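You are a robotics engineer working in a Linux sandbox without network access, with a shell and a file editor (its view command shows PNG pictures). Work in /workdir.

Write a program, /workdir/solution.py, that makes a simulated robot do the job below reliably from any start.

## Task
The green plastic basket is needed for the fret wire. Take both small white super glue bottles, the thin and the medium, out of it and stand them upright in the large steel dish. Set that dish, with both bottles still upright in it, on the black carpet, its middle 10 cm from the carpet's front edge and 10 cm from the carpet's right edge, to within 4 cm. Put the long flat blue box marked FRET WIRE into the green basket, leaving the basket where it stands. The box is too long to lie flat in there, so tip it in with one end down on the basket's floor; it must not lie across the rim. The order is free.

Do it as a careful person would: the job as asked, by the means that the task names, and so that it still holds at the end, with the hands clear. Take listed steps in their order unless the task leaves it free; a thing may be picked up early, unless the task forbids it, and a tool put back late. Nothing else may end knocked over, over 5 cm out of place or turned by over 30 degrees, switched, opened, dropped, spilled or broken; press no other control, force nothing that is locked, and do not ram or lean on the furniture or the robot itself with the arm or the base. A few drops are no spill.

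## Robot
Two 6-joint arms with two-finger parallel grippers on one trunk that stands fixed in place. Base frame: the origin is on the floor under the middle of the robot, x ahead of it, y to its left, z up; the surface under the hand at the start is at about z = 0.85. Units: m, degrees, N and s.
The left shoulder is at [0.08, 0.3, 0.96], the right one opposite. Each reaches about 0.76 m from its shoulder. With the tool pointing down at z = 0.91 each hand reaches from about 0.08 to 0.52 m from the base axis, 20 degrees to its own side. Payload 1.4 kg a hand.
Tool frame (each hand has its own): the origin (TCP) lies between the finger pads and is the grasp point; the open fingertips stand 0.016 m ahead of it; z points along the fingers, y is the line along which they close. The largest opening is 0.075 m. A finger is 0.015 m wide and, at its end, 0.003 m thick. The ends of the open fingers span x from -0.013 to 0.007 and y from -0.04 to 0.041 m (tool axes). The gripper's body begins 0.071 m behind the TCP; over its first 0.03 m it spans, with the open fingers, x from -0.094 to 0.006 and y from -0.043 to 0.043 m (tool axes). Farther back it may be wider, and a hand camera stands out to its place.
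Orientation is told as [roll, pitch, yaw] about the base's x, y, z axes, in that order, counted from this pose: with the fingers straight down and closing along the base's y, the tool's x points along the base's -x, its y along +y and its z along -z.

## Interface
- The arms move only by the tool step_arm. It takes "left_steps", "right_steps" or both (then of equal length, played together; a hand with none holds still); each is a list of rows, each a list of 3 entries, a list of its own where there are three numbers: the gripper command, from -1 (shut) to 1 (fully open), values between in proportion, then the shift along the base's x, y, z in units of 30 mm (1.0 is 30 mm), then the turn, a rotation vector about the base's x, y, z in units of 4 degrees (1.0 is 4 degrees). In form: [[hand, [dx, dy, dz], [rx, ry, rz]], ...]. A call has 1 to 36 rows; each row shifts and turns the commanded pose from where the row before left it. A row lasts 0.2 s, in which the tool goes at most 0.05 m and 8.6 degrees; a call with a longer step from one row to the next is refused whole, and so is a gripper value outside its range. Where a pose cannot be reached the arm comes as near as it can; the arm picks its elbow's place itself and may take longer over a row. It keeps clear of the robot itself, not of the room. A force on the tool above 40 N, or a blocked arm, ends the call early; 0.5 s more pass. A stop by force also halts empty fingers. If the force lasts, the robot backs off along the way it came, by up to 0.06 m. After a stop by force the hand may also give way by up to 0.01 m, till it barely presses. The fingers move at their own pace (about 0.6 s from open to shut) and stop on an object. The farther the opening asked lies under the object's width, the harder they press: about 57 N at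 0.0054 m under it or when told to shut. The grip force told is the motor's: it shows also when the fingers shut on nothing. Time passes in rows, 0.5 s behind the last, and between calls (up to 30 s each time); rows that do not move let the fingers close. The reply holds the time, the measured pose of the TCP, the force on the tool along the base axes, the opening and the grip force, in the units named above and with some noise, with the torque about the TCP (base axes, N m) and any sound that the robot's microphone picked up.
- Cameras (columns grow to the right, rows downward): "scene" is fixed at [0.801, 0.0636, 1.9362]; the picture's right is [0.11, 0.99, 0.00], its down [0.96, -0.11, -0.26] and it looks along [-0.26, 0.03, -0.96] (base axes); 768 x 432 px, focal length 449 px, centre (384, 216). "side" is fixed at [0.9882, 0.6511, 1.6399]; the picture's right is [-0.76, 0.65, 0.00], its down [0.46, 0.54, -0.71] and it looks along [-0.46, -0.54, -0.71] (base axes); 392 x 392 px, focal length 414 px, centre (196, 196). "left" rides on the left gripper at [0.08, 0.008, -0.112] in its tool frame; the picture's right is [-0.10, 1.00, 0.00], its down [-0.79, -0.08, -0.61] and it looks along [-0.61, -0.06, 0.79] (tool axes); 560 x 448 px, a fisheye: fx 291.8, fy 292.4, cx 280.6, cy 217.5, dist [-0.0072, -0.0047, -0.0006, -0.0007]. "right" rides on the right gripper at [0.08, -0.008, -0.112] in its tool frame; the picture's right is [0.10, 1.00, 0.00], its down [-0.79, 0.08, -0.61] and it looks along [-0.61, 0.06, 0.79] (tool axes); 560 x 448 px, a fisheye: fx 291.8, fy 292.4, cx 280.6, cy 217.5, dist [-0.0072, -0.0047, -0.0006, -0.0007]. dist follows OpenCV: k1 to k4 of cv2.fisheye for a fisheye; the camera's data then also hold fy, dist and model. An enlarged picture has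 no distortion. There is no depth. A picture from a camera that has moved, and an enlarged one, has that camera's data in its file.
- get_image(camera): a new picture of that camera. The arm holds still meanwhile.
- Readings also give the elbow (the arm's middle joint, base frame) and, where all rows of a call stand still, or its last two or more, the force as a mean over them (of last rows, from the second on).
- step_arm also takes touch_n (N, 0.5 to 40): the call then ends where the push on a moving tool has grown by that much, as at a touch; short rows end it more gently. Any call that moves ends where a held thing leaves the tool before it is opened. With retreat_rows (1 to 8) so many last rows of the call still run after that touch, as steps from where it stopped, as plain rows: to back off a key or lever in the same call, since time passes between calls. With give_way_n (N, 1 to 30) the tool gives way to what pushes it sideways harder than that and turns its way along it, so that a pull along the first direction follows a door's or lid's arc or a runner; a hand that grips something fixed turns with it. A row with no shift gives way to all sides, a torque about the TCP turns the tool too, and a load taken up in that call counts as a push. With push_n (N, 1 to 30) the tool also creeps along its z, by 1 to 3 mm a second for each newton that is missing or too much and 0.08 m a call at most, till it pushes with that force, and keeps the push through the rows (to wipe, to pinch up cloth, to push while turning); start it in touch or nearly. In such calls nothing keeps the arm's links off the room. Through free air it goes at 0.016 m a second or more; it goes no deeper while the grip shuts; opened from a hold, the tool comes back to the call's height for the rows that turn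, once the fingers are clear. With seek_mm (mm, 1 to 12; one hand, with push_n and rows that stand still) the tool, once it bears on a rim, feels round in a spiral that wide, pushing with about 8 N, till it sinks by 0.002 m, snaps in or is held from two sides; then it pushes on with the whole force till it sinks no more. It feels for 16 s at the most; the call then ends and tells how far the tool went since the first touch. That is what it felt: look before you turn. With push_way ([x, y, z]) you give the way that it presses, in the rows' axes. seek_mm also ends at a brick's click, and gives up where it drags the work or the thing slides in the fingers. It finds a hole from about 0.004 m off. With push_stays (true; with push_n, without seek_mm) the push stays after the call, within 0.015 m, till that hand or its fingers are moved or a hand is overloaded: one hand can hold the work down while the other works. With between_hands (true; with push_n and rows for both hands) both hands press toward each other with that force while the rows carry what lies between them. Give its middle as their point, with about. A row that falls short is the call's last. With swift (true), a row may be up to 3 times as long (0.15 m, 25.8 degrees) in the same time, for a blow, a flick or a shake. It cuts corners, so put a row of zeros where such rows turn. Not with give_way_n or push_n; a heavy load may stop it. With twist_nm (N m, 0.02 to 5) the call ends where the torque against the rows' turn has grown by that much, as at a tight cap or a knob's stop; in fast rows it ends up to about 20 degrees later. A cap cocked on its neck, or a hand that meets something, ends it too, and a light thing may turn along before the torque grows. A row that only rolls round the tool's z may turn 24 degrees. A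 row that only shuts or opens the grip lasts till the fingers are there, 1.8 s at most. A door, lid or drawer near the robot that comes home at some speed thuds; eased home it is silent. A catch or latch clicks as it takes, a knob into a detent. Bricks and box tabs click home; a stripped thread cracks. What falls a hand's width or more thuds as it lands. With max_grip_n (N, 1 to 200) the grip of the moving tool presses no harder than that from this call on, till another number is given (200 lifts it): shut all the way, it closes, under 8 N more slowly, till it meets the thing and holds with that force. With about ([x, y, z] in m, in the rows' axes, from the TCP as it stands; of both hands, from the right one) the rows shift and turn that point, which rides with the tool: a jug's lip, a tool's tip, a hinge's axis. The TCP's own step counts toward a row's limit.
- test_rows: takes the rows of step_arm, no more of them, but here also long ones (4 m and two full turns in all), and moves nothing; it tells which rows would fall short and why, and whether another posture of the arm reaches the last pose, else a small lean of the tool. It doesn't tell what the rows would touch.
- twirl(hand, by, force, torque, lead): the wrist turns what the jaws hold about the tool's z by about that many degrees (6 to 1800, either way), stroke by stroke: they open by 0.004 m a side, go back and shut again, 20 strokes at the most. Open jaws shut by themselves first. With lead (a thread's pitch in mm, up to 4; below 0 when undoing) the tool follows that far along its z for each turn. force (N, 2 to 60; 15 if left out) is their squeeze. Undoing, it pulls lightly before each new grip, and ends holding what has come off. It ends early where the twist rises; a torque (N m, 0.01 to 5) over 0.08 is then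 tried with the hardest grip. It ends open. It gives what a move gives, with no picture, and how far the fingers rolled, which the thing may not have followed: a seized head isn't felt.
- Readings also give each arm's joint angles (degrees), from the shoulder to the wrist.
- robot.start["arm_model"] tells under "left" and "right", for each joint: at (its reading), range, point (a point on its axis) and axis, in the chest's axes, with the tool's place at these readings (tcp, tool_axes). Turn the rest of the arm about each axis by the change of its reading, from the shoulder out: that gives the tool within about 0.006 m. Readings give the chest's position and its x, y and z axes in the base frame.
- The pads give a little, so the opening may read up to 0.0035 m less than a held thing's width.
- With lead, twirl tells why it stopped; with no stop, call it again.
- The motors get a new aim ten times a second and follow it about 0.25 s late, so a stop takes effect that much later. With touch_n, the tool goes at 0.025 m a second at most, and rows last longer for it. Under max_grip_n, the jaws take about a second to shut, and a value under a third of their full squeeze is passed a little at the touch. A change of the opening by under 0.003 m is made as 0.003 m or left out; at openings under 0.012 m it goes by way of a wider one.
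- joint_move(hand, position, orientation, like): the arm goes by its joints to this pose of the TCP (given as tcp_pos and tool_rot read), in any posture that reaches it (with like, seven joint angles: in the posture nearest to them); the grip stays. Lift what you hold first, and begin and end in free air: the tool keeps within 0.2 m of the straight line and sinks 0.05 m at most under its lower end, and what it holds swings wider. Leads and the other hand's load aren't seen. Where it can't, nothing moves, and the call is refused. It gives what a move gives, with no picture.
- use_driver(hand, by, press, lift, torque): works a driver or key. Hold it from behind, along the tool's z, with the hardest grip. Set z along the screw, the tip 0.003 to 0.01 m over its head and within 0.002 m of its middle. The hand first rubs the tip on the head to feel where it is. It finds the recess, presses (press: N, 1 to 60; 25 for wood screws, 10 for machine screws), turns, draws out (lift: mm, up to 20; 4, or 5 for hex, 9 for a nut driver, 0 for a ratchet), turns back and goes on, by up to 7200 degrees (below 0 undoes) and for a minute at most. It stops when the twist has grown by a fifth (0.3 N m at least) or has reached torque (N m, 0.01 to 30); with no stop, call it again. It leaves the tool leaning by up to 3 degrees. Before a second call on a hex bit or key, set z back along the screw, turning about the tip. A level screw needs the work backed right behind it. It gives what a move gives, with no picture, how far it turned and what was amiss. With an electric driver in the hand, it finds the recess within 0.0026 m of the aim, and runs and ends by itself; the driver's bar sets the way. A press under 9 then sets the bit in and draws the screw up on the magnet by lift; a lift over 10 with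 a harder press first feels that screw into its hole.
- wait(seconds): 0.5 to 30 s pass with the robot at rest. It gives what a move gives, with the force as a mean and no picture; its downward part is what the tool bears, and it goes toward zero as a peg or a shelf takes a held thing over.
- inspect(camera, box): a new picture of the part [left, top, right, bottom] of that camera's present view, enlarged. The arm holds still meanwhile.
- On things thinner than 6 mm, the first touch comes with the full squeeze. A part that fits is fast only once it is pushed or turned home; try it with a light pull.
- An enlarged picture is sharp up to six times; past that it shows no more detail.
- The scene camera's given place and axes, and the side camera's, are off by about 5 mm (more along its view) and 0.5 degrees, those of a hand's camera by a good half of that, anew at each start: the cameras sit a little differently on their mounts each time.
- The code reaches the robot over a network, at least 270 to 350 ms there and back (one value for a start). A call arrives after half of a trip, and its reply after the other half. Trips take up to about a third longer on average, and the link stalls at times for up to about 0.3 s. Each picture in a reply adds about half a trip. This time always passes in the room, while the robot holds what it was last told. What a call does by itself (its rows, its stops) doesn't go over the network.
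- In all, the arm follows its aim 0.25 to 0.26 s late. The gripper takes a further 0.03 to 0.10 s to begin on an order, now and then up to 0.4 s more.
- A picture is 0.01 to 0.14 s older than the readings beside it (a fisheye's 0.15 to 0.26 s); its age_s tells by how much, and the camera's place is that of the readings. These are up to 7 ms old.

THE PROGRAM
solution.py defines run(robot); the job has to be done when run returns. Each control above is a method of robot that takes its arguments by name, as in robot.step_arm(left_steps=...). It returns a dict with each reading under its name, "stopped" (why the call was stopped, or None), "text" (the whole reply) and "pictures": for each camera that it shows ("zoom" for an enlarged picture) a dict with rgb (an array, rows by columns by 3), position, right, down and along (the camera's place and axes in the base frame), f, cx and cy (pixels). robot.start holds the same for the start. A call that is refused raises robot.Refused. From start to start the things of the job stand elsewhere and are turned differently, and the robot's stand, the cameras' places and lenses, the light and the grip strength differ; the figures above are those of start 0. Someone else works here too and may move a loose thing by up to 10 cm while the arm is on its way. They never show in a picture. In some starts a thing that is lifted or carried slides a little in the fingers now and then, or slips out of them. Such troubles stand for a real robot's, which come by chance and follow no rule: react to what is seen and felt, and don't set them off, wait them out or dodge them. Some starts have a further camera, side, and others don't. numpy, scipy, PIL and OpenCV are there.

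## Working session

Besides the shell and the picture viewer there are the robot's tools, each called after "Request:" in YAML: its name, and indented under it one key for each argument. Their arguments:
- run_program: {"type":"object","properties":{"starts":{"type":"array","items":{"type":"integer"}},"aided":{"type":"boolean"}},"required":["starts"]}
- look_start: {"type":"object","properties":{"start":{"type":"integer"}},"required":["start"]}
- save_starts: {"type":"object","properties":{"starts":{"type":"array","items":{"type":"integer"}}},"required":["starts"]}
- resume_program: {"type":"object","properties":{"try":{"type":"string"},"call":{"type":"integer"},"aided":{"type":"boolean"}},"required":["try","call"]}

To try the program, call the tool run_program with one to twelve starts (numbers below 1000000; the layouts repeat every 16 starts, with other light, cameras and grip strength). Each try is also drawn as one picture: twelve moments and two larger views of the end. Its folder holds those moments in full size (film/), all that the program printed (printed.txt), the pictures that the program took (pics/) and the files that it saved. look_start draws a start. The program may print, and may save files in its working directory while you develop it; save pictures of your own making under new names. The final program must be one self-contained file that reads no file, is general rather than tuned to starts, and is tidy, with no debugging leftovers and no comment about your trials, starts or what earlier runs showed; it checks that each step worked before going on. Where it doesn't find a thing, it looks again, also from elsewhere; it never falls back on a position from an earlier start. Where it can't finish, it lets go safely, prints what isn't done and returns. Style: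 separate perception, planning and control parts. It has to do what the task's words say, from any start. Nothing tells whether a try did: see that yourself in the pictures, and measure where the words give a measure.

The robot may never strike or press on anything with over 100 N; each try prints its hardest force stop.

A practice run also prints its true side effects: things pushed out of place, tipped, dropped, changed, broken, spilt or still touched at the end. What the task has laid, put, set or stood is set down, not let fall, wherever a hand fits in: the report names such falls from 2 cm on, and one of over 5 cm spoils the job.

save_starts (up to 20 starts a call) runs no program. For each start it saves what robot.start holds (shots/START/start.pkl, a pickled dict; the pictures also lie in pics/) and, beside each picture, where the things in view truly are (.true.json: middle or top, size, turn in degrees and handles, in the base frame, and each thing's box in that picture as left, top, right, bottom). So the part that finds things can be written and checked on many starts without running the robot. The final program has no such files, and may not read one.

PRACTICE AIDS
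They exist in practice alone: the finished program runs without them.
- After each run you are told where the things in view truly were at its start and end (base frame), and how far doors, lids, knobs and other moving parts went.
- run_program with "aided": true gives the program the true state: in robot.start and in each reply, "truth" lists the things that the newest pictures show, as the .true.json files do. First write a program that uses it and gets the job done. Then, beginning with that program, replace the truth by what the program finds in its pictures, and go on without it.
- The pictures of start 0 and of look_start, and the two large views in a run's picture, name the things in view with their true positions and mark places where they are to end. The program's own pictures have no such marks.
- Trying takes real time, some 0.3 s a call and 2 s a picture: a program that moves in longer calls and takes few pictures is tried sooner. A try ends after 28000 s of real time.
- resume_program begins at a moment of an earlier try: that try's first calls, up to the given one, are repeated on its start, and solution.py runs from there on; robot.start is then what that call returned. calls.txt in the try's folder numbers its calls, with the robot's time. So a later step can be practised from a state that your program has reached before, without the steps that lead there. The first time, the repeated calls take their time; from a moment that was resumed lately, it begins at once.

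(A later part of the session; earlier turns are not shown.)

```bash
cd /workdir; cat dev/parts/c_planning.py
```

```text
# ======================================================================================
# Planning: kinematics, clearance, grasps and paths
# ======================================================================================

BOTTLE_OPENING, DISH_OPENING, BOX_OPENING, BOX_RELEASE_OPENING = 0.043, 0.036, 0.075, 0.06
DISH_FLARE = 20 * DEG
DISH_CARRY_HEIGHT = 0.022
EMPTY_CAUTION, FILLED_CAUTION = 0.7, 2.5
NEAR_REACH, FAR_REACH = 0.48, 0.56


class Kinematics:
    """Closed-form kinematics of one arm, measured off the robot's arm model.

    The six angles are heading, shoulder, elbow bend, wrist pitch, wrist yaw and roll.
    """

    LEAST_BEND, STEADY_BEND = 12 * DEG, 26 * DEG

    def __init__(self, model, chest):
        moving = [i for i, (low, high) in enumerate(model["range"]) if high > low]
        at, ranges = np.radians(model["at"])[moving], np.radians(model["range"])[moving]
        point, axis = np.array(model["point"])[moving] + chest, np.array(model["axis"])[moving]
        tool = Pose(np.array(model["tcp"]) + chest, np.array(model["tool_axes"]).T)
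        wrist = point[5] + axis[5] * ((point[4] - point[5]) @ axis[5])
        self.base = np.array([point[0, X], point[0, Y], point[1, Z]])
        self.offset, self.upper = length(point[1] - self.base), length(point[2] - point[1])
        self.fore, self.neck = length(point[3] - point[2]), length(wrist - point[3])
        self.wrist, self.zero = tool.rot.T @ (wrist - tool.pos), np.zeros(6)
        self.shunned = []
        back = -tool.rot[:, Z]
        sense = np.sign([axis[0, Z], 1, 1, 1, axis[4] @ np.cross(axis[3], back), axis[5] @ back])
        self.limits = np.sort(self.joints(tool)[:, None] + sense[:, None] * (ranges - at[:, None]))
        self.limits[2, 0] = self.LEAST_BEND

    def adjusted(self, errors):
        """The same arm with twelve errors: a shift of its base, one of its tool and an offset in each joint."""
        other = copy(self)
        other.base, other.wrist, other.zero = self.base + errors[:3], self.wrist - errors[3:6], errors[6:]
        return other

    def joints(self, tool):
        """Joint angles for tool poses; a pose out of reach gets a negative elbow bend."""
        wrist = tool.pos + tool.rot @ self.wrist - self.base
        heading = np.arctan2(wrist[..., Y], wrist[..., X])
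        rot = turn(Z, -heading) @ tool.rot @ TOOL_DOWN
        pitch = np.arctan2(rot[..., X, Z], rot[..., Z, Z])
        yaw = np.arcsin(np.clip(-rot[..., Y, Z], -1, 1))
        roll = np.arctan2(rot[..., Y, X], rot[..., Y, Y])
        out = length(wrist[..., :2]) - self.offset + self.neck * np.sin(pitch)
        up = wrist[..., Z] + self.neck * np.cos(pitch)
        cosine = (out**2 + up**2 - self.upper**2 - self.fore**2) / (2 * self.upper * self.fore)
        bend = np.arccos(np.clip(cosine, -1, 1)) - np.maximum(cosine - 1, 0)
        shoulder = np.arctan2(out, up) - np.arctan2(self.fore * np.sin(bend), self.upper + self.fore * np.cos(bend))
        return np.stack([heading, shoulder, bend, np.pi + pitch - shoulder - bend, yaw, roll], -1) - self.zero

    def steadied(self, joints):
        """The same with the wrist drawn in if the arm is nearly straight, as its readings are then unsteady."""
        return joints + np.maximum(self.STEADY_BEND - joints[..., 2:3], 0) * [0, -0.5, 1, -0.5, 0, 0]

    def nearest(self, tool):
        """Steady joint angles within their ranges; at a limit the orientation gives way before the place does."""
        for _ in range(6):
            joints = np.clip(self.steadied(self.joints(tool)), *(self.limits + [DEG, -DEG]).T)
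            tool = Pose(tool.pos, self.tool(joints).rot)
        return joints

    def tool(self, joints):
        heading, shoulder, bend, nod, yaw, roll = np.moveaxis(joints + self.zero, -1, 0)
        pitch = shoulder + bend + nod - np.pi
        out = self.upper * np.sin(shoulder) + self.fore * np.sin(shoulder + bend) - self.neck * np.sin(pitch)
        up = self.upper * np.cos(shoulder) + self.fore * np.cos(shoulder + bend) - self.neck * np.cos(pitch)
        rot = turn(Z, heading) @ turn(Y, pitch) @ turn(X, yaw) @ turn(Z, roll) @ TOOL_DOWN
        wrist = vec((out + self.offset) * np.cos(heading), (out + self.offset) * np.sin(heading), up)
        return Pose(self.base + wrist - rot @ self.wrist, rot)

    def spare(self, joints):
        """The angle by which the tightest joint stays inside its range."""
        return np.minimum(joints - self.limits[:, 0], self.limits[:, 1] - joints).min(-1)

    def reach(self, *tools):
        """The least spare angle over several poses, or several arrays of poses."""
        return np.min(np.broadcast_arrays(*[self.spare(self.joints(tool)) for tool in tools]), 0)

    def disliked(self, tool):
        """A penalty for poses near those at which this arm has failed before."""
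        apart = [length(self.joints(tool) - joints) for joints in self.shunned]
        return 2 * sum(shortfall(angle, 40 * DEG) for angle in apart)

    def lift(self, joints, height):
        """A path that lifts the tool straight up as far as it reaches, and then by the shoulder."""
        tool = self.tool(joints)
        straight = self.joints(line(tool, tool.shifted(height * UP)))
        beyond = (self.spare(straight) < DEG) | (straight[:, 2] < self.STEADY_BEND)
        straight = straight[:max(1, np.argmax(np.append(beyond, True)))]
        missing = tool.pos[Z] + height - self.tool(straight[-1]).pos[Z]
        swung = self.steadied(straight[-1]) - [0, missing / length(tool.pos - self.base), 0, 0, 0, 0]
        return np.concatenate([straight, joint_line(straight[-1], swung)[1:]])

    @property
    def parked(self):
        """Joint angles that swing the arm aside, out of the scene camera's way."""
        return np.radians([np.sign(self.base[Y]) * 80, 5, 85, 65, 0, 0])


def in_hand(thing, grip):
    """The balls of a held thing in the tool frame; grip is the tool's pose on the thing."""
    return balls(grip.inverse().place(thing.BALLS[:, :3]), thing.BALLS[:, 3])


def from_shoulders(arms, places):
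    """The distance from places to the nearer shoulder."""
    return np.min([length(places - kin.base) for kin in arms.values()], 0)


def shortfall(value, ample):
    """A rating that is 0 where a value is ample and falls, ever faster, to -1 where it is nil."""
    return -np.maximum(1 - value / ample, 0) ** 2


def reach_merit(spare):
    return np.where(spare > 3 * DEG, 2 * shortfall(spare, 18 * DEG), -np.inf)


def rate(kin, room, shape, *tools, ground=True):
    """Merit of arrays of tool poses that belong together; minus infinity if one is impossible."""
    rating = reach_merit(kin.reach(*tools)) + kin.disliked(tools[0])
    able = np.isfinite(rating)
    if able.any():
        gap = np.min([room.clearance(tool[able], shape, ground) for tool in tools], 0)
        rating[able] += np.where(gap > -0.007, 5 * shortfall(gap, 0.015) + 2000 * np.minimum(gap, 0), -np.inf)
    return rating


def joint_line(*stops):
    """Closely spaced joint angles along straight lines through the given ones."""
    parts = [stops[0][None]]
    for a, b in zip(stops, stops[1:]):
        parts.append(np.linspace(a, b, int(abs(b - a).max() / (1.5 * DEG)) + 2)[1:])
    return np.concatenate(parts)


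def free_path(kin, room, shape, start, end):
    """The lowest joint path from start to end that stays well clear of everything, or None."""
    ends = kin.tool(np.array([start, end]))
    end_gaps = room.clearance(ends, shape)
    heights = (0, 0.02, 0.04, 0.07, 0.11, 0.16)
    for ample, leeway in ((0.025, 0.003), (0.015, 0.006), (0.008, 0.012)):
        for first, last in sorted(zip(*grid(heights, heights)), key=sum):
            rise, fall = kin.lift(start, first), kin.lift(end, last)[::-1]
            path = np.concatenate([rise, joint_line(rise[-1], fall[0])[1:-1], fall])
            tools = kin.tool(path)
            from_ends = length((tools.pos[:, None] - ends.pos)[..., :2])
            needed = np.minimum(ample, (end_gaps - leeway + 0.2 * from_ends).min(-1))
            if (room.clearance(tools, shape) > needed).all():
                return path
    return None


@dataclass
class Transfer:
    """One arm takes a thing at start by a grip (the tool's pose on it) and sets it at goal."""

    side: str
    grip: Pose
    opening: float
    start: Pose
    goal: Pose
    merit: float
    route: Pose = None


def best_of(plans):
    return max((plan for plan in plans if plan and np.isfinite(plan.merit)), key=lambda plan: plan.merit, default=None)


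def lift_height(room, thing):
    """How far a thing has to rise to clear the walls round it."""
    foot = thing.pose.place(thing.BALLS[:, :3])[:, Z].min() - 0.003
    walls = [vessel.pose.pos[Z] + vessel.HEIGHT for vessel in room.vessels
             if vessel.encloses(thing.pose.place(thing.BALLS[:, :3])).any()]
    return max(walls + [foot + 0.02]) + 0.016 - foot


# ---- bottles -------------------------------------------------------------------------

SPOT_ANGLES = np.arange(0, 360, 20) * DEG
SPOTS = vec(0.029 * np.cos(SPOT_ANGLES), 0.029 * np.sin(SPOT_ANGLES), Dish.FLOOR)


def bottle_grip(height, heading, pitch):
    return Pose(height * UP, turn(Z, heading) @ turn(Y, -pitch) @ TOOL_DOWN)


def bottle_approach(tool):
    """Where the hand looks on its way to a bottle: well above the nozzle, then beside it."""
    return tool.backed(0.04).raised(0.07), tool.raised(0.04)


def bottle_descent(tool):
    """Where a held bottle waits above its place: well above the dish's rim, then just above it."""
    return tool.backed(0.03).shifted(0.055 * UP), tool.shifted(0.045 * UP)


def bottle_grips(arms, room, bottle):
    """For each arm and each way of holding a bottle, the best heading; as transfers without a goal."""
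    if bottle.upright:
        holds = grid([0.048], [0.0], [BOTTLE_OPENING], np.arange(20, 56, 5) * DEG)
    else:
        holds = grid([0.036, 0.05], [0.0, 0.006], [BOTTLE_OPENING, 0.037], np.arange(-150, 151, 10) * DEG)
    others, alone = room.without(bottle), Room(room.carpet, [Bottle(Pose())])
    plans = []
    for height, back, opening, pitch in zip(*holds):
        grips, shape = bottle_grip(height, np.arange(0, 360, 5) * DEG, pitch).backed(back), Hand.shape(opening)
        if alone.clearance(grips[0], shape, ground=False) < 0.003:
            continue
        tools = bottle.pose @ grips
        poses = tools, tools.raised(0.02), *bottle_approach(tools), tools.shifted(lift_height(room, bottle) * UP)
        liking = (-0.8 * abs(abs(pitch) - 30 * DEG) - 40 * back - 100 * (BOTTLE_OPENING - opening)
                  - 5 * bottle.upright * max(pitch - 45 * DEG, 0))
        for side, kin in arms.items():
            rating = rate(kin, others, shape, *poses) + liking
            plans.append(Transfer(side, grips[rating.argmax()], opening, bottle.pose, None, rating.max()))
    return sorted((plan for plan in plans if np.isfinite(plan.merit)), key=lambda plan: -plan.merit)


def filling_merits(arms, room, bottles, places):
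    """How well the bottles can be taken, in the given order, and stood in a dish at each place."""
    spots = Pose(places[:, None] + Dish.FLOOR * UP, turn(Z, np.arange(0, 360, 20) * DEG))
    total = np.zeros(len(places))
    for bottle in bottles:
        best, plans, room = np.full(len(places), -np.inf), bottle_grips(arms, room, bottle), room.without(bottle)
        for plan in plans:
            kin, tools = arms[plan.side], spots[best < plan.merit] @ plan.grip
            rating = np.minimum(rate(kin, room, Hand.BODY, tools), reach_merit(kin.reach(*bottle_descent(tools))))
            best[best < plan.merit] = np.maximum(best[best < plan.merit], plan.merit + rating.max(-1))
        total += best
    return total


def filling_merit(arms, room, bottles, places):
    """The same for the better order."""
    return np.max([filling_merits(arms, room, order, places) for order in permutations(bottles)], 0)


def bottle_goals(kin, room, dish, grip, opening):
    """Poses for standing a bottle in the dish, by spot (rows) and heading, and their merits."""
    goals = Pose((dish.pose.pos + SPOTS)[:, None], turn(Z, np.arange(0, 360, 15) * DEG))
    tools = goals @ grip
    rating = rate(kin, room, Hand.shape(opening), tools, *bottle_descent(tools), bottle_approach(tools)[0])
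    gap = room.without(dish).clearance(goals[:, 0], Bottle.BALLS, ground=False)
    return goals, rating + np.where(gap > 0.006, 3 * shortfall(gap, 0.03), -np.inf)[:, None]


def spot_merits(arms, room, dish, second_to_come):
    """How well a bottle on each spot leaves room for the hand that carries the dish, and for the second bottle."""
    merits = np.zeros(len(SPOTS))
    carry = plan_dish_to_goal(arms, room.without(*room.all(Bottle)), dish)
    if carry:
        tool = carry.start @ carry.grip
        way, shape = line(tool, *dish_approach(tool)[::-1]), Hand.shape(DISH_OPENING)
        for index, spot in enumerate(SPOTS):
            standing = Room(room.carpet, [Bottle(Pose(dish.pose.pos + spot))])
            merits[index] = 2 * shortfall(standing.clearance(way, shape, ground=False).min(), 0.028)
    if not second_to_come:
        return merits
    usual, ahead = bottle_grip(0.048, 0.0, 35 * DEG), []
    for spot in SPOTS:
        later = room.without(*room.all(Bottle)).plus(Bottle(Pose(dish.pose.pos + spot)))
        ahead.append(max((bottle_goals(kin, later, dish, usual, BOTTLE_OPENING)[1].max(-1) + merits).max()
                         for kin in arms.values()))
    return merits + np.maximum(ahead, -10)


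def with_bottle_goal(arms, room, plan, dish, spots):
    """The transfer with the best goal in the dish for its grip."""
    goals, rating = bottle_goals(arms[plan.side], room, dish, plan.grip, plan.opening)
    rating += spots[:, None]
    return replace(plan, goal=goals[np.unravel_index(rating.argmax(), rating.shape)], merit=plan.merit + rating.max())


def plan_bottle(arms, room, bottle, dish, spots):
    """The best way to stand a bottle in the dish."""
    best = None
    for plan in bottle_grips(arms, room, bottle):
        if best is None or plan.merit + spots.max() > best.merit:
            best = best_of([best, with_bottle_goal(arms, room.without(bottle), plan, dish, spots)])
    return best


def open_places(room, bare):
    """The bare places at which something of the dish's size would stay clear of the things."""
    return bare[room.clearance(Pose(bare), Dish.BALLS, ground=False) > 0.012]


def relay_goals(kin, room, plan, places):
    """Poses for standing a held bottle up or laying it down, and their merits.

    It is laid so that the next grip can stand it up or, failing that, near enough to be turned further.
    """
    index, heading = grid(np.arange(len(places)), np.arange(0, 360, 30) * DEG)
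    standing = Pose(places[index], turn(Z, heading))
    index, swerve = grid(np.arange(len(places)), np.arange(-120, 121, 20) * DEG)
    inward, pointing = kin.base - places[index], plan.grip.rot[:, Z]
    bed = Pose(places[index] + Bottle.LENGTH / 2 * UP, turn(Z, np.arctan2(inward[:, Y], inward[:, X]) + swerve))
    lying = bed @ Pose([-0.045, 0, 0], turn(Y, np.pi / 2) @ turn(Z, -np.arctan2(pointing[Y], pointing[X])))
    again = bed @ Pose([0, 0, 0.005], turn(Y, 35 * DEG) @ TOOL_DOWN)
    regrip = np.maximum(rate(kin, room, Hand.shape(BOTTLE_OPENING), again, *bottle_approach(again), ground=False),
                        -4 - 20 * length(inward))
    for goals, later in ((standing, 0.0), (lying, regrip - 0.5 * abs(swerve) - 1)):
        tools = goals @ plan.grip
        rating = rate(kin, room, Hand.shape(plan.opening), tools, *bottle_descent(tools), *bottle_approach(tools))
        yield goals, rating + later - 4 * length(goals.pos - plan.start.pos)


def plan_bottle_relay(arms, room, bottle, dish, bare, further=True):
    """Put a bottle on a bare place from which it can be stood in the dish, if need be by a further relay.

    The merit counts those steps, too.
    """
    others = room.without(bottle)
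    places = open_places(others, bare)
    plans = []
    for plan in bottle_grips(arms, room, bottle)[:20] if len(places) else ():
        for goals, rating in relay_goals(arms[plan.side], others, plan, places):
            plans.append(replace(plan, goal=goals[rating.argmax()], merit=plan.merit + rating.max()))
    best, later = None, others.without(*(other for other in others.all(Bottle) if not other.stands_in(dish)))
    for plan in sorted(plans, key=lambda plan: -plan.merit)[:6]:
        if np.isfinite(plan.merit) and (best is None or plan.merit > best.merit + 4):
            relayed = Bottle(plan.goal)
            onward = plan_bottle(arms, later.plus(relayed), relayed, dish, np.zeros(len(SPOTS)))
            if onward is None and further and not relayed.upright:
                onward = plan_bottle_relay(arms, later.plus(relayed), relayed, dish, bare, further=False)
            best = best_of([best, onward and replace(plan, merit=plan.merit + onward.merit)])
    return best


def hindrance(arms, room, bottle, other):
    """How much harder another bottle makes it to take this one."""
    def ease(scene):
        return max((plan.merit for plan in bottle_grips(arms, scene, bottle)), default=-40)

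    return ease(room.without(other)) - ease(room)


# ---- the dish ------------------------------------------------------------------------

DISH_TILTS = np.arange(0, 56, 5) * DEG
DISH_YAWS = np.arange(0, 360, 10) * DEG


def dish_grip(tilt, sense):
    """A pinch on the wall at the dish's +x side, tilted along the wall by tilt.

    The wall is met by the middle of the widening pads, so that the dish does not swing as they shut.
    """
    rot = turn(Y, DISH_FLARE) @ turn(Z, -sense * np.pi / 2) @ turn(Y, -tilt) @ TOOL_DOWN
    tip = rot @ np.array([Hand.FRONT_EDGE, 0, Hand.TIP])
    z = Dish.FLOOR + 0.005 - tip[Z]
    middle = 0.0042 * (1 - tilt / (60 * DEG))
    return Pose([Dish.wall_radius(z), np.sign(rot[Y, X]) * middle, z], rot)


def dish_approach(tool):
    """Where the hand looks on its way to the dish's wall: well above the rim, then just above it."""
    return tool.backed(0.065).shifted(0.03 * UP), tool.backed(0.03).shifted(0.018 * UP)


def dish_stations(kin, room, grip, places):
    """Merit of gripping the dish at each place (rows), from each direction (columns)."""
    tools = Pose(places[:, None], turn(Z, DISH_YAWS)) @ grip
    return rate(kin, room, Hand.shape(DISH_OPENING), tools, *dish_approach(tools), tools.shifted(0.03 * UP))


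def overflight(room, ways):
    """The risk of carrying the dish over other things, along each of several ways."""
    below, strides = vec(ways[..., X], ways[..., Y], BENCH_Z + 0.007), length(np.gradient(ways, axis=1))
    return sum((30 if isinstance(thing, Basket) else 10) * (thing.distance(below) < Dish.FOOT_RADIUS) * strides
               for thing in room.things).sum(-1) if room.things else np.zeros(len(ways))


def dish_route(kin, room, grip, start, end, caution):
    """Poses along which the dish goes low from start to end, round what is in the way.

    Returns the route and its risk, or None. It is a risk to pass over other things or toward the
    bench's front edge; height and length count by caution.
    """
    shape = np.vstack([Hand.shape(Dish.WALL), in_hand(Dish, grip)])
    lowest = max(start.pos[Z], end.pos[Z]) + DISH_CARRY_HEIGHT
    a, b = vec(*start.pos[:2], lowest), vec(*end.pos[:2], lowest)
    share = np.linspace(0, 1, 31)[:, None]
    across, along = grid(np.arange(-0.4, 0.41, 0.04), [-0.4, 0, 0.4])
    bows = across[:, None] * np.cross(UP, b - a) / max(length(b - a), 1e-3) + along[:, None] * (b - a)
    places = a + share * (b - a) + 2 * share * (1 - share) * bows[:, None]
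    routes = Pose(places, turn(Z, start.yaw + share[:, 0] * wrapped(end.yaw - start.yaw)))
    routes = routes[kin.reach(routes @ grip).min(-1) > 2 * DEG]
    if not len(routes.pos):
        return None
    tools = routes @ grip
    end_gaps = room.clearance(tools[0, [0, -1]], shape)
    needed = np.minimum(0.016, (end_gaps - 0.002 + 0.15 * length(routes.pos[..., None, :] - [a, b])).min(-1))
    rises = np.zeros(needed.shape)
    blocked = np.ones(needed.shape, bool)
    for rise in (0.0, 0.007, 0.015, 0.025, 0.04, 0.06, 0.085, 0.12):
        rises[blocked] = rise
        blocked[blocked] = room.clearance(tools[blocked].shifted(rise * UP), shape) < needed[blocked]
    apart = length(routes.pos[:, :, None] - routes.pos[:, None])
    rises = np.maximum((rises[:, None] - 0.5 * np.maximum(apart - 0.02, 0)).max(-1), 0)
    risk = overflight(room, routes.pos) + caution * 0.8 * length(np.diff(routes.pos, axis=1)).sum(-1)
    routes = routes.shifted(rises[..., None] * UP)
    spare = kin.reach(routes @ grip).min(-1)
    frontward = min(a[X], b[X]) - routes.pos[..., X].min(-1)
    risk += caution * 25 * rises.max(-1) + 80 * frontward - 1.5 * shortfall(spare, 10 * DEG)
    risk[blocked.any(-1) | (spare < 2 * DEG)] = np.inf
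    return (routes[risk.argmin()], risk.min()) if np.isfinite(risk.min()) else None


def dish_options(arms):
    """Every arm with every grip on the dish, and how much that grip is liked."""
    for side, kin in arms.items():
        for tilt, sense in zip(*grid(DISH_TILTS, (-1, 1))):
            yield side, kin, dish_grip(tilt, sense), -1.5 * abs(tilt - 15 * DEG)


def plan_dish(arms, room, dish, places, bonus, caution, tries=8):
    """The best way to carry the dish with what is in it to one of the places, each with its bonus."""
    around, away = room.without(dish), room.without(*room.group(dish))
    swing = abs(wrapped(DISH_YAWS[:, None] - DISH_YAWS))
    plans = []
    for side, kin, grip, liking in dish_options(arms):
        at_end = dish_stations(kin, away, grip, places) + bonus[:, None]
        if np.isfinite(at_end).any():
            at_start = dish_stations(kin, around, grip, dish.pose.pos[None])[0]
            total = at_start[:, None, None] + at_end - 0.3 * swing[:, None] + liking
            first, place, last = np.unravel_index(total.argmax(), total.shape)
            start = Pose(dish.pose.pos, turn(Z, DISH_YAWS[first]))
            goal = Pose(places[place], turn(Z, DISH_YAWS[last]))
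            plans.append(Transfer(side, grip, DISH_OPENING, start, goal, total.max()))
    best = None
    for plan in sorted(plans, key=lambda plan: -plan.merit)[:tries]:
        if np.isfinite(plan.merit) and (best is None or plan.merit > best.merit):
            found = dish_route(arms[plan.side], away, plan.grip, plan.start, plan.goal, caution)
            if found:
                best = best_of([best, replace(plan, route=found[0], merit=plan.merit - found[1])])
    return best


def goal_places(arms, carpet):
    """The goal, and places a little short of it that are easier to reach, with a penalty each."""
    short = np.arange(0.005, 0.026, 0.005)
    places, penalties = [carpet.goal[None]], [[0.0]]
    for kin in arms.values():
        inward = vec(*(kin.base - carpet.goal)[:2])
        places.append(carpet.goal + short[:, None] * inward / length(inward))
        penalties.append(-(short / 0.016) ** 2)
    return np.vstack(places), np.concatenate(penalties)


def plan_dish_to_goal(arms, room, dish, tries=8):
    return plan_dish(arms, room, dish, *goal_places(arms, room.carpet), FILLED_CAUTION, tries)


def plan_dish_staging(arms, room, dish, bare, caution):
    """Carry the dish to one of the bare places from which it can be filled and taken to the goal.

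    The merit counts the filling and the way on to the goal, too.
    """
    bottles, load = room.all(Bottle), room.group(dish)[1:]
    around, later = room.without(dish, *load), room.without(dish, *bottles)
    places = open_places(around, bare[length(bare - dish.pose.pos) > 0.05])
    comfort = (filling_merit(arms, around, [bottle for bottle in around.all(Bottle) if bottle.upright], places)
               + 3 * shortfall(around.clearance(Pose(places), Dish.BALLS, ground=False), 0.04))
    if not all(bottle.upright for bottle in bottles):
        comfort -= 30 * np.maximum(from_shoulders(arms, places) - NEAR_REACH, 0)
    places, comfort = places[np.isfinite(comfort)], comfort[np.isfinite(comfort)]
    if not len(places):
        return None
    goals, penalties = goal_places(arms, room.carpet)
    onward, hither = np.full((2, len(places)), -np.inf)
    for _, kin, grip, liking in dish_options(arms):
        at_goal = (dish_stations(kin, later, grip, goals).max(-1) + penalties).max()
        at_start = dish_stations(kin, room.without(dish), grip, dish.pose.pos[None]).max()
        if np.isfinite(max(at_goal, at_start)):
            between = dish_stations(kin, later, grip, places).max(-1) + liking
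            onward, hither = np.maximum(onward, between + at_goal), np.maximum(hither, between + at_start)
    promise = comfort + onward + hither - 1.5 * length(places - room.carpet.goal)
    for end in (dish.pose.pos, room.carpet.goal):
        promise -= 0.5 * overflight(later, np.linspace(places, end, 20, axis=1))
    plans = []
    while np.isfinite(promise).any() and len(plans) < 14:
        index = promise.argmax()
        promise[length(places - places[index]) < 0.045] = -np.inf
        staged = Dish(Pose(places[index]))
        final = plan_dish_to_goal(arms, later.plus(staged), staged, tries=4)
        bonus = np.array([comfort[index] + final.merit]) if final else None
        plans.append(final and plan_dish(arms, room, dish, places[[index]], bonus, caution))
    return best_of(plans)


# ---- the box -------------------------------------------------------------------------

def box_grip(along, facing, lean):
    """A pinch across the box, whose -x end is the one that will go down."""
    rot = turn(Z, facing) @ turn(Y, -lean) @ TOOL_DOWN
    tips = np.array([[Hand.FRONT_EDGE, 0, Hand.TIP], [Hand.back_edge(0.0), 0, Hand.TIP]])
    return Pose(vec(along, 0, 0.002 - (rot[..., Z, :] @ tips.T).min(-1)), rot)


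def box_approach(tool):
    return tool.backed(0.085), tool.backed(0.04)


def box_descent(tool):
    return tool.shifted(0.088 * UP)


def box_rest(basket, quarter):
    """The box with one end on the basket's floor and its underside just over the facing rim."""
    inner = (Basket.WIDTH if quarter % 2 else Basket.LENGTH) - 2 * Basket.WALL
    run = inner - 0.021
    slope = np.arctan2(Basket.HEIGHT - Basket.FLOOR, run) + 3 * DEG
    foot = Pose([inner / 2 - run, 0, Basket.FLOOR], turn(Y, -slope))
    return basket.pose @ Pose(rot=turn(Z, quarter * np.pi / 2)) @ foot @ Pose([Box.LENGTH / 2, 0, 0])


def box_goals(kin, room, basket, grips):
    """Each way for the box to rest in the basket, with the merit of putting it so by each grip."""
    for quarter in range(4):
        goal = box_rest(basket, quarter)
        tools = goal @ grips
        rating = rate(kin, room, Hand.shape(BOX_RELEASE_OPENING), tools, *box_approach(tools), box_descent(tools))
        yield goal, rating - 0.5 * (quarter % 2)


def box_grips(arms, room, box):
    """For each arm, each end of the box and each opening, a transfer with an array of grips and their merits."""
    along, facing, lean = grid(np.arange(-0.015, 0.061, 0.015), [0, np.pi], np.arange(-75, 76, 5) * DEG)
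    grips = box_grip(along, facing, lean)
    liking = -1.2 * abs(lean - 5 * DEG) - 8 * abs(along - 0.015) - 60 * np.maximum(abs(along - 0.015) - 0.015, 0)
    for flip, opening in zip(*grid([0, np.pi], [BOX_OPENING, BOX_RELEASE_OPENING])):
        start = box.pose @ Pose(rot=turn(Z, flip))
        tools = start @ grips
        gap = room.clearance(tools, Hand.BODY)
        comfort = liking - 100 * (BOX_OPENING - opening) + np.where(gap > 0.003, 3 * shortfall(gap, 0.015), -np.inf)
        for side, kin in arms.items():
            rating = rate(kin, room.without(box), Hand.shape(opening), tools, *box_approach(tools),
                          tools.shifted(lift_height(room, box) * UP), ground=False)
            yield Transfer(side, grips, opening, start, None, rating + comfort)


def plan_box(arms, room, box, basket):
    """The best way to take the box and tip it into the basket."""
    plans = []
    for options in box_grips(arms, room, box):
        for goal, rating in box_goals(arms[options.side], room.without(box), basket, options.grip):
            total = options.merit + rating
            plans.append(replace(options, grip=options.grip[total.argmax()], goal=goal, merit=total.max()))
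    return best_of(plans)


def plan_box_relay(arms, room, box, basket, bare):
    """Lay the box on a bare place from which it can be tipped into the basket; the merit counts that, too."""
    others = room.without(box)
    places = open_places(others, bare)
    index, heading = grid(np.arange(len(places)), np.arange(0, 360, 30) * DEG)
    goals = Pose(places[index], turn(Z, heading))
    plans = []
    for options in box_grips(arms, room, box) if len(places) else ():
        grip = options.grip[options.merit.argmax()]
        tools = goals @ grip
        rating = rate(arms[options.side], others, Hand.shape(BOX_OPENING), tools, *box_approach(tools),
                      box_descent(tools), ground=False)
        rating += options.merit.max() - 6 * length(goals.pos - basket.pose.pos)
        rating[others.clearance(tools, Hand.BODY) < 0.003] = -np.inf
        for good in np.argsort(-rating)[:40:8]:
            plans.append(replace(options, grip=grip, goal=goals[good], merit=rating[good]))
    best = None
    for plan in sorted(plans, key=lambda plan: -plan.merit)[:20]:
        if np.isfinite(plan.merit) and (best is None or plan.merit > best.merit):
            relayed = Box(plan.goal)
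            onward = plan_box(arms, others.plus(relayed), relayed, basket)
            best = best_of([best, onward and replace(plan, merit=plan.merit + onward.merit)])
    return best
```

```bash
cd /workdir; cat dev/parts/e_task.py; cat dev/mc.py
```

```text
# ======================================================================================
# The job: look, choose the next step, carry it out, and look again
# ======================================================================================

GOAL_TOLERANCE = 0.032
MOST_STEPS = 30
MOST_STAGINGS = 6


@dataclass
class Handling:
    """How a kind of thing is taken and let go."""

    approach: Callable
    force: float
    widths: tuple
    release: tuple
    sag: float = 0.0

    def fits(self, width):
        return self.widths[0] < width < self.widths[1]


HANDLING = {
    Bottle: Handling(bottle_approach, 15, (0.022, 0.0295), (0.037, BOTTLE_OPENING)),
    Dish: Handling(dish_approach, 40, (0.0015, 0.008), (0.015, DISH_OPENING), sag=0.014),
    Box: Handling(box_approach, 25, (0.045, 0.0512), (BOX_RELEASE_OPENING,)),
}


def undone(room):
    """The parts of the job that a room shows are still to be done."""
    basket, dish, box = room.one(Basket), room.one(Dish), room.one(Box)
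    checks = {
        "both bottles upright in the dish": dish and sum(bottle.stands_in(dish) for bottle in room.all(Bottle)) == 2,
        "the dish at its place on the carpet": dish and length(dish.xy - room.carpet.goal[:2]) < GOAL_TOLERANCE,
        "the box tipped into the basket": box and basket and box.tipped_into(basket),
    }
    return [name for name, done in checks.items() if not done]


class Chooser:
    """Chooses the thing to move next, and the plan for it."""

    def __init__(self, arms, room, bare, stagings):
        self.arms, self.room, self.bare, self.stagings = arms, room, bare, stagings
        self.basket, self.dish, self.box = (room.one(kind) for kind in (Basket, Dish, Box))
        self.waiting = [bottle for bottle in room.all(Bottle) if not (self.dish and bottle.stands_in(self.dish))]

    def next_step(self):
        return self.dish and self.dish_step() or self.box and self.basket and self.box_step()

    def dish_step(self):
        """The next step toward a filled dish at its goal."""
        room, dish = self.room, self.dish
        if not self.waiting and length(dish.xy - room.carpet.goal[:2]) < GOAL_TOLERANCE:
            return None
        carry = self.filled_dish_plan()
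        if not self.waiting:
            return carry and (dish, carry)
        if len(room.group(dish)) == 1 and not self.stagings:
            filling = filling_merit(self.arms, room, self.waiting, dish.pose.pos[None])[0]
            merit = carry.merit + filling if carry else -np.inf
            staging = merit < -2.5 and self.staging_plan(room, EMPTY_CAUTION)
            if staging and staging.merit - 0.3 > merit:
                return dish, staging
        fallen = [bottle for bottle in self.waiting if bottle in room.group(dish)]
        if not fallen:
            return self.filling_step() or self.staging_step()
        if from_shoulders(self.arms, dish.pose.pos) > FAR_REACH:
            return self.staging_step() or self.rescue_step(fallen)
        return self.rescue_step(fallen) or self.staging_step()

    def staging_step(self):
        """Bring the dish to where it can be filled, and where a bottle that falls stays within reach."""
        plan = self.staging_plan(self.room, FILLED_CAUTION)
        return plan and (self.dish, plan)

    def staging_plan(self, room, caution):
        """A move of the dish to a place that suits the rest of the job better."""
        if self.stagings >= MOST_STAGINGS:
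            return None
        return plan_dish_staging(self.arms, room, self.dish, self.bare, caution)

    def filled_dish_plan(self):
        """Where the dish goes once it is filled: straight to its goal, or to a place between."""
        room = self.room.without(*self.waiting)
        direct = plan_dish_to_goal(self.arms, room, self.dish)
        between = (direct is None or direct.merit < -4) and self.staging_plan(room, FILLED_CAUTION)
        return best_of([direct, between and replace(between, merit=between.merit - 1)])

    def bottle_step(self, bottle, directly=True):
        """Into the dish if that goes well, else by way of a bare place."""
        spots = spot_merits(self.arms, self.room, self.dish, len(self.waiting) > 1)
        plan = plan_bottle(self.arms, self.room, bottle, self.dish, spots) if directly else None
        if plan is None or plan.merit < spots.max() - 6:
            relay = plan_bottle_relay(self.arms, self.room, bottle, self.dish, self.bare)
            plan = best_of([plan, relay and replace(relay, merit=relay.merit + spots.max())])
        return plan and (bottle, plan)

    def filling_step(self):
        def ease(order):
            return order[0].upright, filling_merits(self.arms, self.room, order, self.dish.pose.pos[None])[0]

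        steps = (self.bottle_step(bottle) for bottle in max(permutations(self.waiting), key=ease))
        return next(filter(None, steps), None)

    def rescue_step(self, fallen):
        """Take up a bottle that has fallen over in the dish, or first the one that stands in its way."""
        steps = [self.bottle_step(bottle, directly=len(fallen) == 1) for bottle in fallen]
        step = max(filter(None, steps), key=lambda step: step[1].merit, default=None)
        for bottle in self.room.all(Bottle):
            if bottle not in self.waiting and (not step or hindrance(self.arms, self.room, fallen[0], bottle) > 4):
                return self.bottle_step(bottle, directly=False) or step
        return step

    def box_step(self):
        room, box, basket = self.room, self.box, self.basket
        if box.tipped_into(basket) or any(bottle in room.group(basket) for bottle in self.waiting):
            return None
        plan = plan_box(self.arms, room, box, basket)
        if plan is None or plan.merit < -6:
            plan = best_of([plan, plan_box_relay(self.arms, room, box, basket, self.bare)])
        return plan and (box, plan)


class Job:
    def __init__(self, robot):
        self.eyes, self.calibration = Eyes(robot), Calibration()
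        self.arms = {side: Arm(robot, side, self.calibration) for side in ("left", "right")}
        self.room = Room(None, [])
        self.bare = np.zeros((0, 3))
        self.stagings = 0
        self.setbacks_in_a_row = 0

    # ---- looking ---------------------------------------------------------------------

    def park(self):
        """Swing both arms aside; one that does not get there is lifted and tried again."""
        for arm in self.arms.values():
            for again in (False, True, True):
                with suppress(Setback):
                    if again and not arm.parked:
                        arm.lift(0.05)
                    if not arm.parked:
                        arm.travel(self.room, None, speed=0.16)

    def viewpoints(self):
        """The cameras in the order in which they are tried; a hand's is first held over the bench."""
        self.park()
        yield from (camera for camera in ("scene", "side", "scene") if camera in self.eyes.balances)
        for side, arm in self.arms.items():
            with suppress(Setback):
                arm.travel(self.room, Pose([0.34, arm.kin.base[Y] / 2, 1.08], turn(Y, -10 * DEG) @ TOOL_DOWN))
                yield side
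            self.park()

    def survey(self):
        """With the arms out of the way, find everything anew."""
        room = Room(self.room.carpet, [])
        for camera in self.viewpoints():
            overview = self.eyes.overview(camera)
            room = self.eyes.search(camera, overview, room)
            if camera == "scene" and room.one(Dish):
                self.bare = bare_places(overview, room.carpet, room.one(Dish))
            if room.complete:
                break
        self.room = room
        self.park()

    def sees(self, arm, target, load=None):
        """Whether the hand's camera sees target at its place; if so, the hand's errors are learnt from that.

        A greater offset than the hand's errors explain means that the target has been moved.
        """
        view = self.eyes.hand_view(arm.side, arm.reading, arm.width, load)
        spread = self.calibration.spread(arm)
        plainest_first = sorted(self.room.group(target), key=lambda thing: not isinstance(thing, Box))
        seen, quality = measure_hand(view, arm.reading, arm.tool, np.clip(1.4 * spread, *SEARCH_SPREADS),
                                     plainest_first, self.room.vessels)
        explained = min(0.008 + 2.6 * spread[:3].max(), 0.03 + 0.007 * self.setbacks_in_a_row)
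        if quality < 0.5 or length(seen.pos - arm.tool.pos) > explained:
            return False
        self.calibration.learn(arm, seen)
        return True

    def align(self, arm, target, load=None):
        if not self.sees(arm, target, load):
            raise Setback(f"the {target.NAME} is not where it was seen")

    # ---- taking, carrying and setting down -------------------------------------------

    def take(self, arm, thing, plan):
        """Go to a thing, looking at it on the way until nothing is left to correct, and grip it."""
        handling, tool = HANDLING[type(thing)], plan.start @ plan.grip
        far, near = handling.approach(tool)
        arm.open(plan.opening)
        arm.travel(self.room, far)
        self.align(arm, thing)
        arm.settle(near)
        for _ in range(3):
            believed = arm.tool
            self.align(arm, thing)
            steady = length(arm.tool.pos - believed.pos) < 0.004
            arm.settle(near)
            if steady:
                break
        if isinstance(thing, Box) and thing.on_ground:
            arm.lower_onto(tool)
        else:
            arm.settle(tool, 0.04)
        arm.shut(handling.force)
        if not handling.fits(arm.width):
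            arm.open(plan.opening)
            arm.glide(near, far)
            raise Setback(f"the fingers missed the {thing.NAME}")

    def carry_bottle(self, arm, plan):
        load, dish = in_hand(Bottle, plan.grip), self.room.one(Dish)
        high, low = bottle_descent(plan.goal @ plan.grip)
        arm.travel(self.room, high, load, speed=0.1)
        if dish.encloses(plan.goal.pos):
            self.align(arm, dish, load)
        arm.glide(high, low)
        return plan.grip

    def carry_dish(self, arm, plan):
        tools = plan.route @ plan.grip
        arm.settle(tools[0], 0.025)
        arm.carry(tools)
        return plan.grip

    def carry_box(self, arm, plan):
        basket = self.room.one(Basket)
        arm.travel(self.room, box_descent(plan.goal @ plan.grip), in_hand(Box, plan.grip), speed=0.1)
        grip, quality = measure_grip(self.eyes.hand_view(arm.side, arm.reading, arm.width), arm.reading, Box, plan.grip)
        if quality < LIKELY or arm.kin.reach(plan.goal @ grip, box_descent(plan.goal @ grip)) < -3 * DEG:
            raise Setback("the box has slid in the fingers")
        if basket.encloses(plan.goal.pos) and not self.sees(arm, basket, in_hand(Box, grip)):
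            if not self.eyes.confirms(basket):
                raise Setback("the basket is not where it was seen")
        arm.settle(box_descent(plan.goal @ grip))
        return grip

    def let_go(self, arm, handling):
        for opening in handling.release:
            arm.open(opening)
        far, near = handling.approach(arm.tool)
        if arm.reaches(line(arm.tool, near, far)):
            arm.glide(near, far)
        else:
            arm.lift(0.09, 0.05)

    def put_back(self, arm, kind, plan, height):
        """Set a thing, which may now hang lower in the fingers, down where it was taken, or the dish near its goal."""
        above = (plan.start @ plan.grip).shifted(height * UP)
        if kind is Dish:
            tools = plan.route @ plan.grip
            apart = length((tools.pos - arm.tool.pos)[:, :2])
            if apart[-1] < 0.03:
                above = arm.tool
            else:
                arm.carry(tools[apart.argmin()::-1])
        elif length((arm.tool.pos - above.pos)[:2]) > 0.015:
            above = above.shifted(0.05 * UP)
            arm.travel(self.room, above, in_hand(kind, plan.grip.shifted(0.05 * UP)), speed=0.06)
        else:
            above = above.shifted(vec(0, 0, arm.tool.pos[Z] - above.pos[Z]))
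        arm.feel_down(above, height + 0.08, HANDLING[kind].sag)

    def move(self, thing, plan):
        """Carry out a transfer; if that fails with the thing in hand, put it back."""
        arm, kind, handling = self.arms[plan.side], type(thing), HANDLING[type(thing)]
        riding = self.room.group(thing) if kind is Dish else [thing]
        height = DISH_CARRY_HEIGHT if kind is Dish else lift_height(self.room, thing)
        if kind is Box and self.room.one(Basket).encloses(plan.goal.pos):
            self.preview(arm, plan)
        self.take(arm, thing, plan)
        self.room, moved = self.room.without(*riding), Pose()
        try:
            if kind is not Dish:
                arm.lift(height)
            grip = {Bottle: self.carry_bottle, Dish: self.carry_dish, Box: self.carry_box}[kind](arm, plan)
            if not handling.fits(arm.width):
                raise Setback(f"the {thing.NAME} has slid in the fingers")
            arm.lower_onto(plan.goal @ grip, handling.sag)
            moved = plan.goal @ plan.start.inverse()
            self.let_go(arm, handling)
        except Setback:
            held = arm.holds()
            if held:
                self.put_back(arm, kind, plan, height)
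            moved = Pose(vec(*((arm.tool @ plan.grip.inverse()).pos - plan.start.pos)[:2]))
            if held:
                self.let_go(arm, handling)
            raise
        finally:
            self.room = self.room.plus(*(type(rider)(moved @ rider.pose) for rider in riding))

    def preview(self, arm, plan):
        """Look at the basket from where the box will be held over it, as the box will hide most of it."""
        arm.open(plan.opening)
        arm.travel(self.room, box_descent(plan.goal @ plan.grip))
        self.align(arm, self.room.one(Basket))

    def withdraw(self):
        """After a setback, lower whatever is still held until it is borne, and lift the hand clear."""
        for arm in self.arms.values():
            if arm.holds():
                with suppress(Setback):
                    arm.feel_down(arm.tool, 0.2, HANDLING[Dish].sag)
                with suppress(Setback):
                    arm.open(min(arm.width + 0.012, FULL_OPENING))
            if not arm.parked:
                with suppress(Setback):
                    arm.lift(0.08, 0.05)

    # ---- the round of work -----------------------------------------------------------

    def attempt(self, thing, plan):
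        """Make a move; after a setback, trust the calibration less and prefer another grip."""
        arm, earlier = self.arms[plan.side], copy(self.calibration)
        try:
            self.move(thing, plan)
            self.setbacks_in_a_row = 0
            self.stagings += isinstance(thing, Dish) and length(plan.goal.pos - self.room.carpet.goal) > GOAL_TOLERANCE
        except Setback as setback:
            print(f"Setback: {setback}.")
            arm.nominal.shunned.append(arm.kin.joints(plan.start @ plan.grip))
            self.withdraw()
            self.calibration.doubt(earlier)
            self.setbacks_in_a_row += 1

    def choose(self):
        arms = {side: arm.kin for side, arm in self.arms.items()}
        return Chooser(arms, self.room, self.bare, self.stagings).next_step()

    def work(self):
        for arm in self.arms.values():
            with suppress(Setback):
                arm.lift(0.12, 0.11)
        self.survey()
        for _ in range(MOST_STEPS):
            step = self.choose()
            if not step:
                break
            self.attempt(*step)
            self.survey()


def run(robot):
    job = Job(robot)
    try:
        job.work()
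    except robot.Refused as refusal:
        print(f"Giving up: {refusal}.")
        job.withdraw()
    left = undone(job.room)
    print("Not done: " + "; ".join(left) + "." if left else "The job is done.")
# offline: run the chooser with ideal execution.  usage: mc.py MODE seeds...
exec(open('/workdir/dev/lab.py').read()); exec(open(PARTS+'e_task.py').read())
def setup(n):
    st=pickle.load(open(f'/workdir/shots/{n}/start.pkl','rb')); T=from_truth(json.load(open(f'/workdir/shots/{n}/pics/000_scene.true.json'))['things'])
    K={s:Kinematics(st['arm_model'][s],np.array(st['chest position'])) for s in ('left','right')}
    room=Room(T['carpet'],[T['basket'],T['dish'],T['box'],*T['bottles']]); c=room.carpet; k=c.pose.pos
    p=vec(*grid(np.arange(0.3,0.72,0.024),np.arange(-0.45,0.45,0.024))); p[:,2]=c.ground(p)
    return K,room,p[(abs(c.depth(p))>0.072)&(p[:,0]>k[0]-0.26+0.088)&(p[:,1]>k[1]-0.52+0.088)&(p[:,0]<k[0]+0.11)&(p[:,1]>k[1]-0.4-(p[:,0]<k[0]-.02))]
def fall(room,kind,centre,reach,rng,inside=None):
    for _ in range(50):
        n=3000; tip=np.where(rng.random(n)<.4,90,rng.uniform(30,88,n)) if kind is Bottle else np.where(rng.random(n)<.1,0,rng.uniform(12,50,n))
        S=np.column_stack([centre[0]+rng.uniform(-reach,reach,n),centre[1]+rng.uniform(-reach,reach,n),rng.uniform(0,6.28,n),tip*DEG]); free=(tip==90)|(tip==0)
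        S=np.vstack([possible(kind,S[free],room,False),possible(kind,S[~free],room,True)]); rng.shuffle(S)
        for s in S:
            t=resting(kind,s,room.floor); com=centre_of(t)
            if room.clearance(t.pose.shifted(.002*UP),kind.BALLS,ground=False)>-.001 and (inside is None or (inside.encloses(t.pose.pos) and inside.encloses(com))) and (kind is Box or s[3]>50*DEG or isinstance(inside,Basket)): return t
def play(K,room,bare,stagings=0,most=14):
    out=[]
    for _ in range(most):
        if not undone(room): return True,out
        t0=time.time(); s=Chooser(K,room,bare,stagings).next_step()
        if not s: break
        th,plan=s; mv=plan.goal@plan.start.inverse(); moved=room.group(th) if isinstance(th,Dish) else [th]
        fin=length(plan.goal.pos-room.carpet.goal)<.032 if th.NAME=='dish' else room.one(Dish if th.NAME=='bottle' else Basket).encloses(plan.goal.pos)
        stagings+=th.NAME=='dish' and not fin
        out.append('%s%s%s %.1f'%(th.NAME[:3],plan.side[0].upper(),'' if fin else '>(%.2f %.2f%s)'%(*plan.goal.pos[:2],' lie' if plan.goal.rot[2,2]<.5 else ''),plan.merit)+(' top%.0f over%.0f'%(plan.route.pos[:,2].max()*1000-850,1000*max(0,.064-room.one(Basket).distance(plan.route.pos*[1,1,0]+[0,0,.857]).min())) if th.NAME=='dish' else '')+(' %.0fs'%(time.time()-t0) if time.time()-t0>20 else ''))
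        room=room.without(*moved).plus(*[type(t)(plan.goal if t is th else mv@t.pose) for t in moved])
    return not undone(room),out
def case(mode,seed):
    K,room,bare=setup(seed%16); rng=np.random.default_rng(seed); bas,dish,box=(room.one(k) for k in (Basket,Dish,Box)); B=room.all(Bottle); st=0
    if mode in('dish2','dish1'):
        ok=open_places(room.without(dish),bare); ok=ok[length(ok-room.carpet.goal)<.3]
        dish2=Dish(Pose(room.carpet.goal-[.015,0,0] if seed%2 else ok[rng.integers(len(ok))])); room=room.without(dish,*B).plus(dish2); st=1
        room=room.plus(fall(room,Bottle,dish2.xy,.07,rng,dish2) if mode=='dish2' else Bottle(Pose(dish2.pose.pos+SPOTS[rng.integers(18)])))
        room=room.plus(fall(room,Bottle,dish2.xy,.07,rng,dish2))
    if mode=='basket':
        room=room.without(B[seed%2]); room=room.plus(fall(room,Bottle,bas.xy,.07,rng,bas))
    if mode=='table':
        room=room.without(B[seed%2]); room=room.plus(fall(room,Bottle,(bas.xy+dish.xy)/2,.1,rng))
    if mode=='box':
        d=Dish(Pose(room.carpet.goal)); room=room.without(dish,box,*B).plus(d,*[Bottle(Pose(d.pose.pos+SPOTS[i])) for i in (0,9)]); room=room.plus(fall(room,Box,bas.xy,.16,rng))
    return K,room,bare,st
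if __name__=='__main__':
  for seed in map(int,sys.argv[2:]):
    ok,out=play(*case(sys.argv[1],seed)); print(sys.argv[1],seed,'OK' if ok else 'STUCK',' | '.join(out),flush=True)
```

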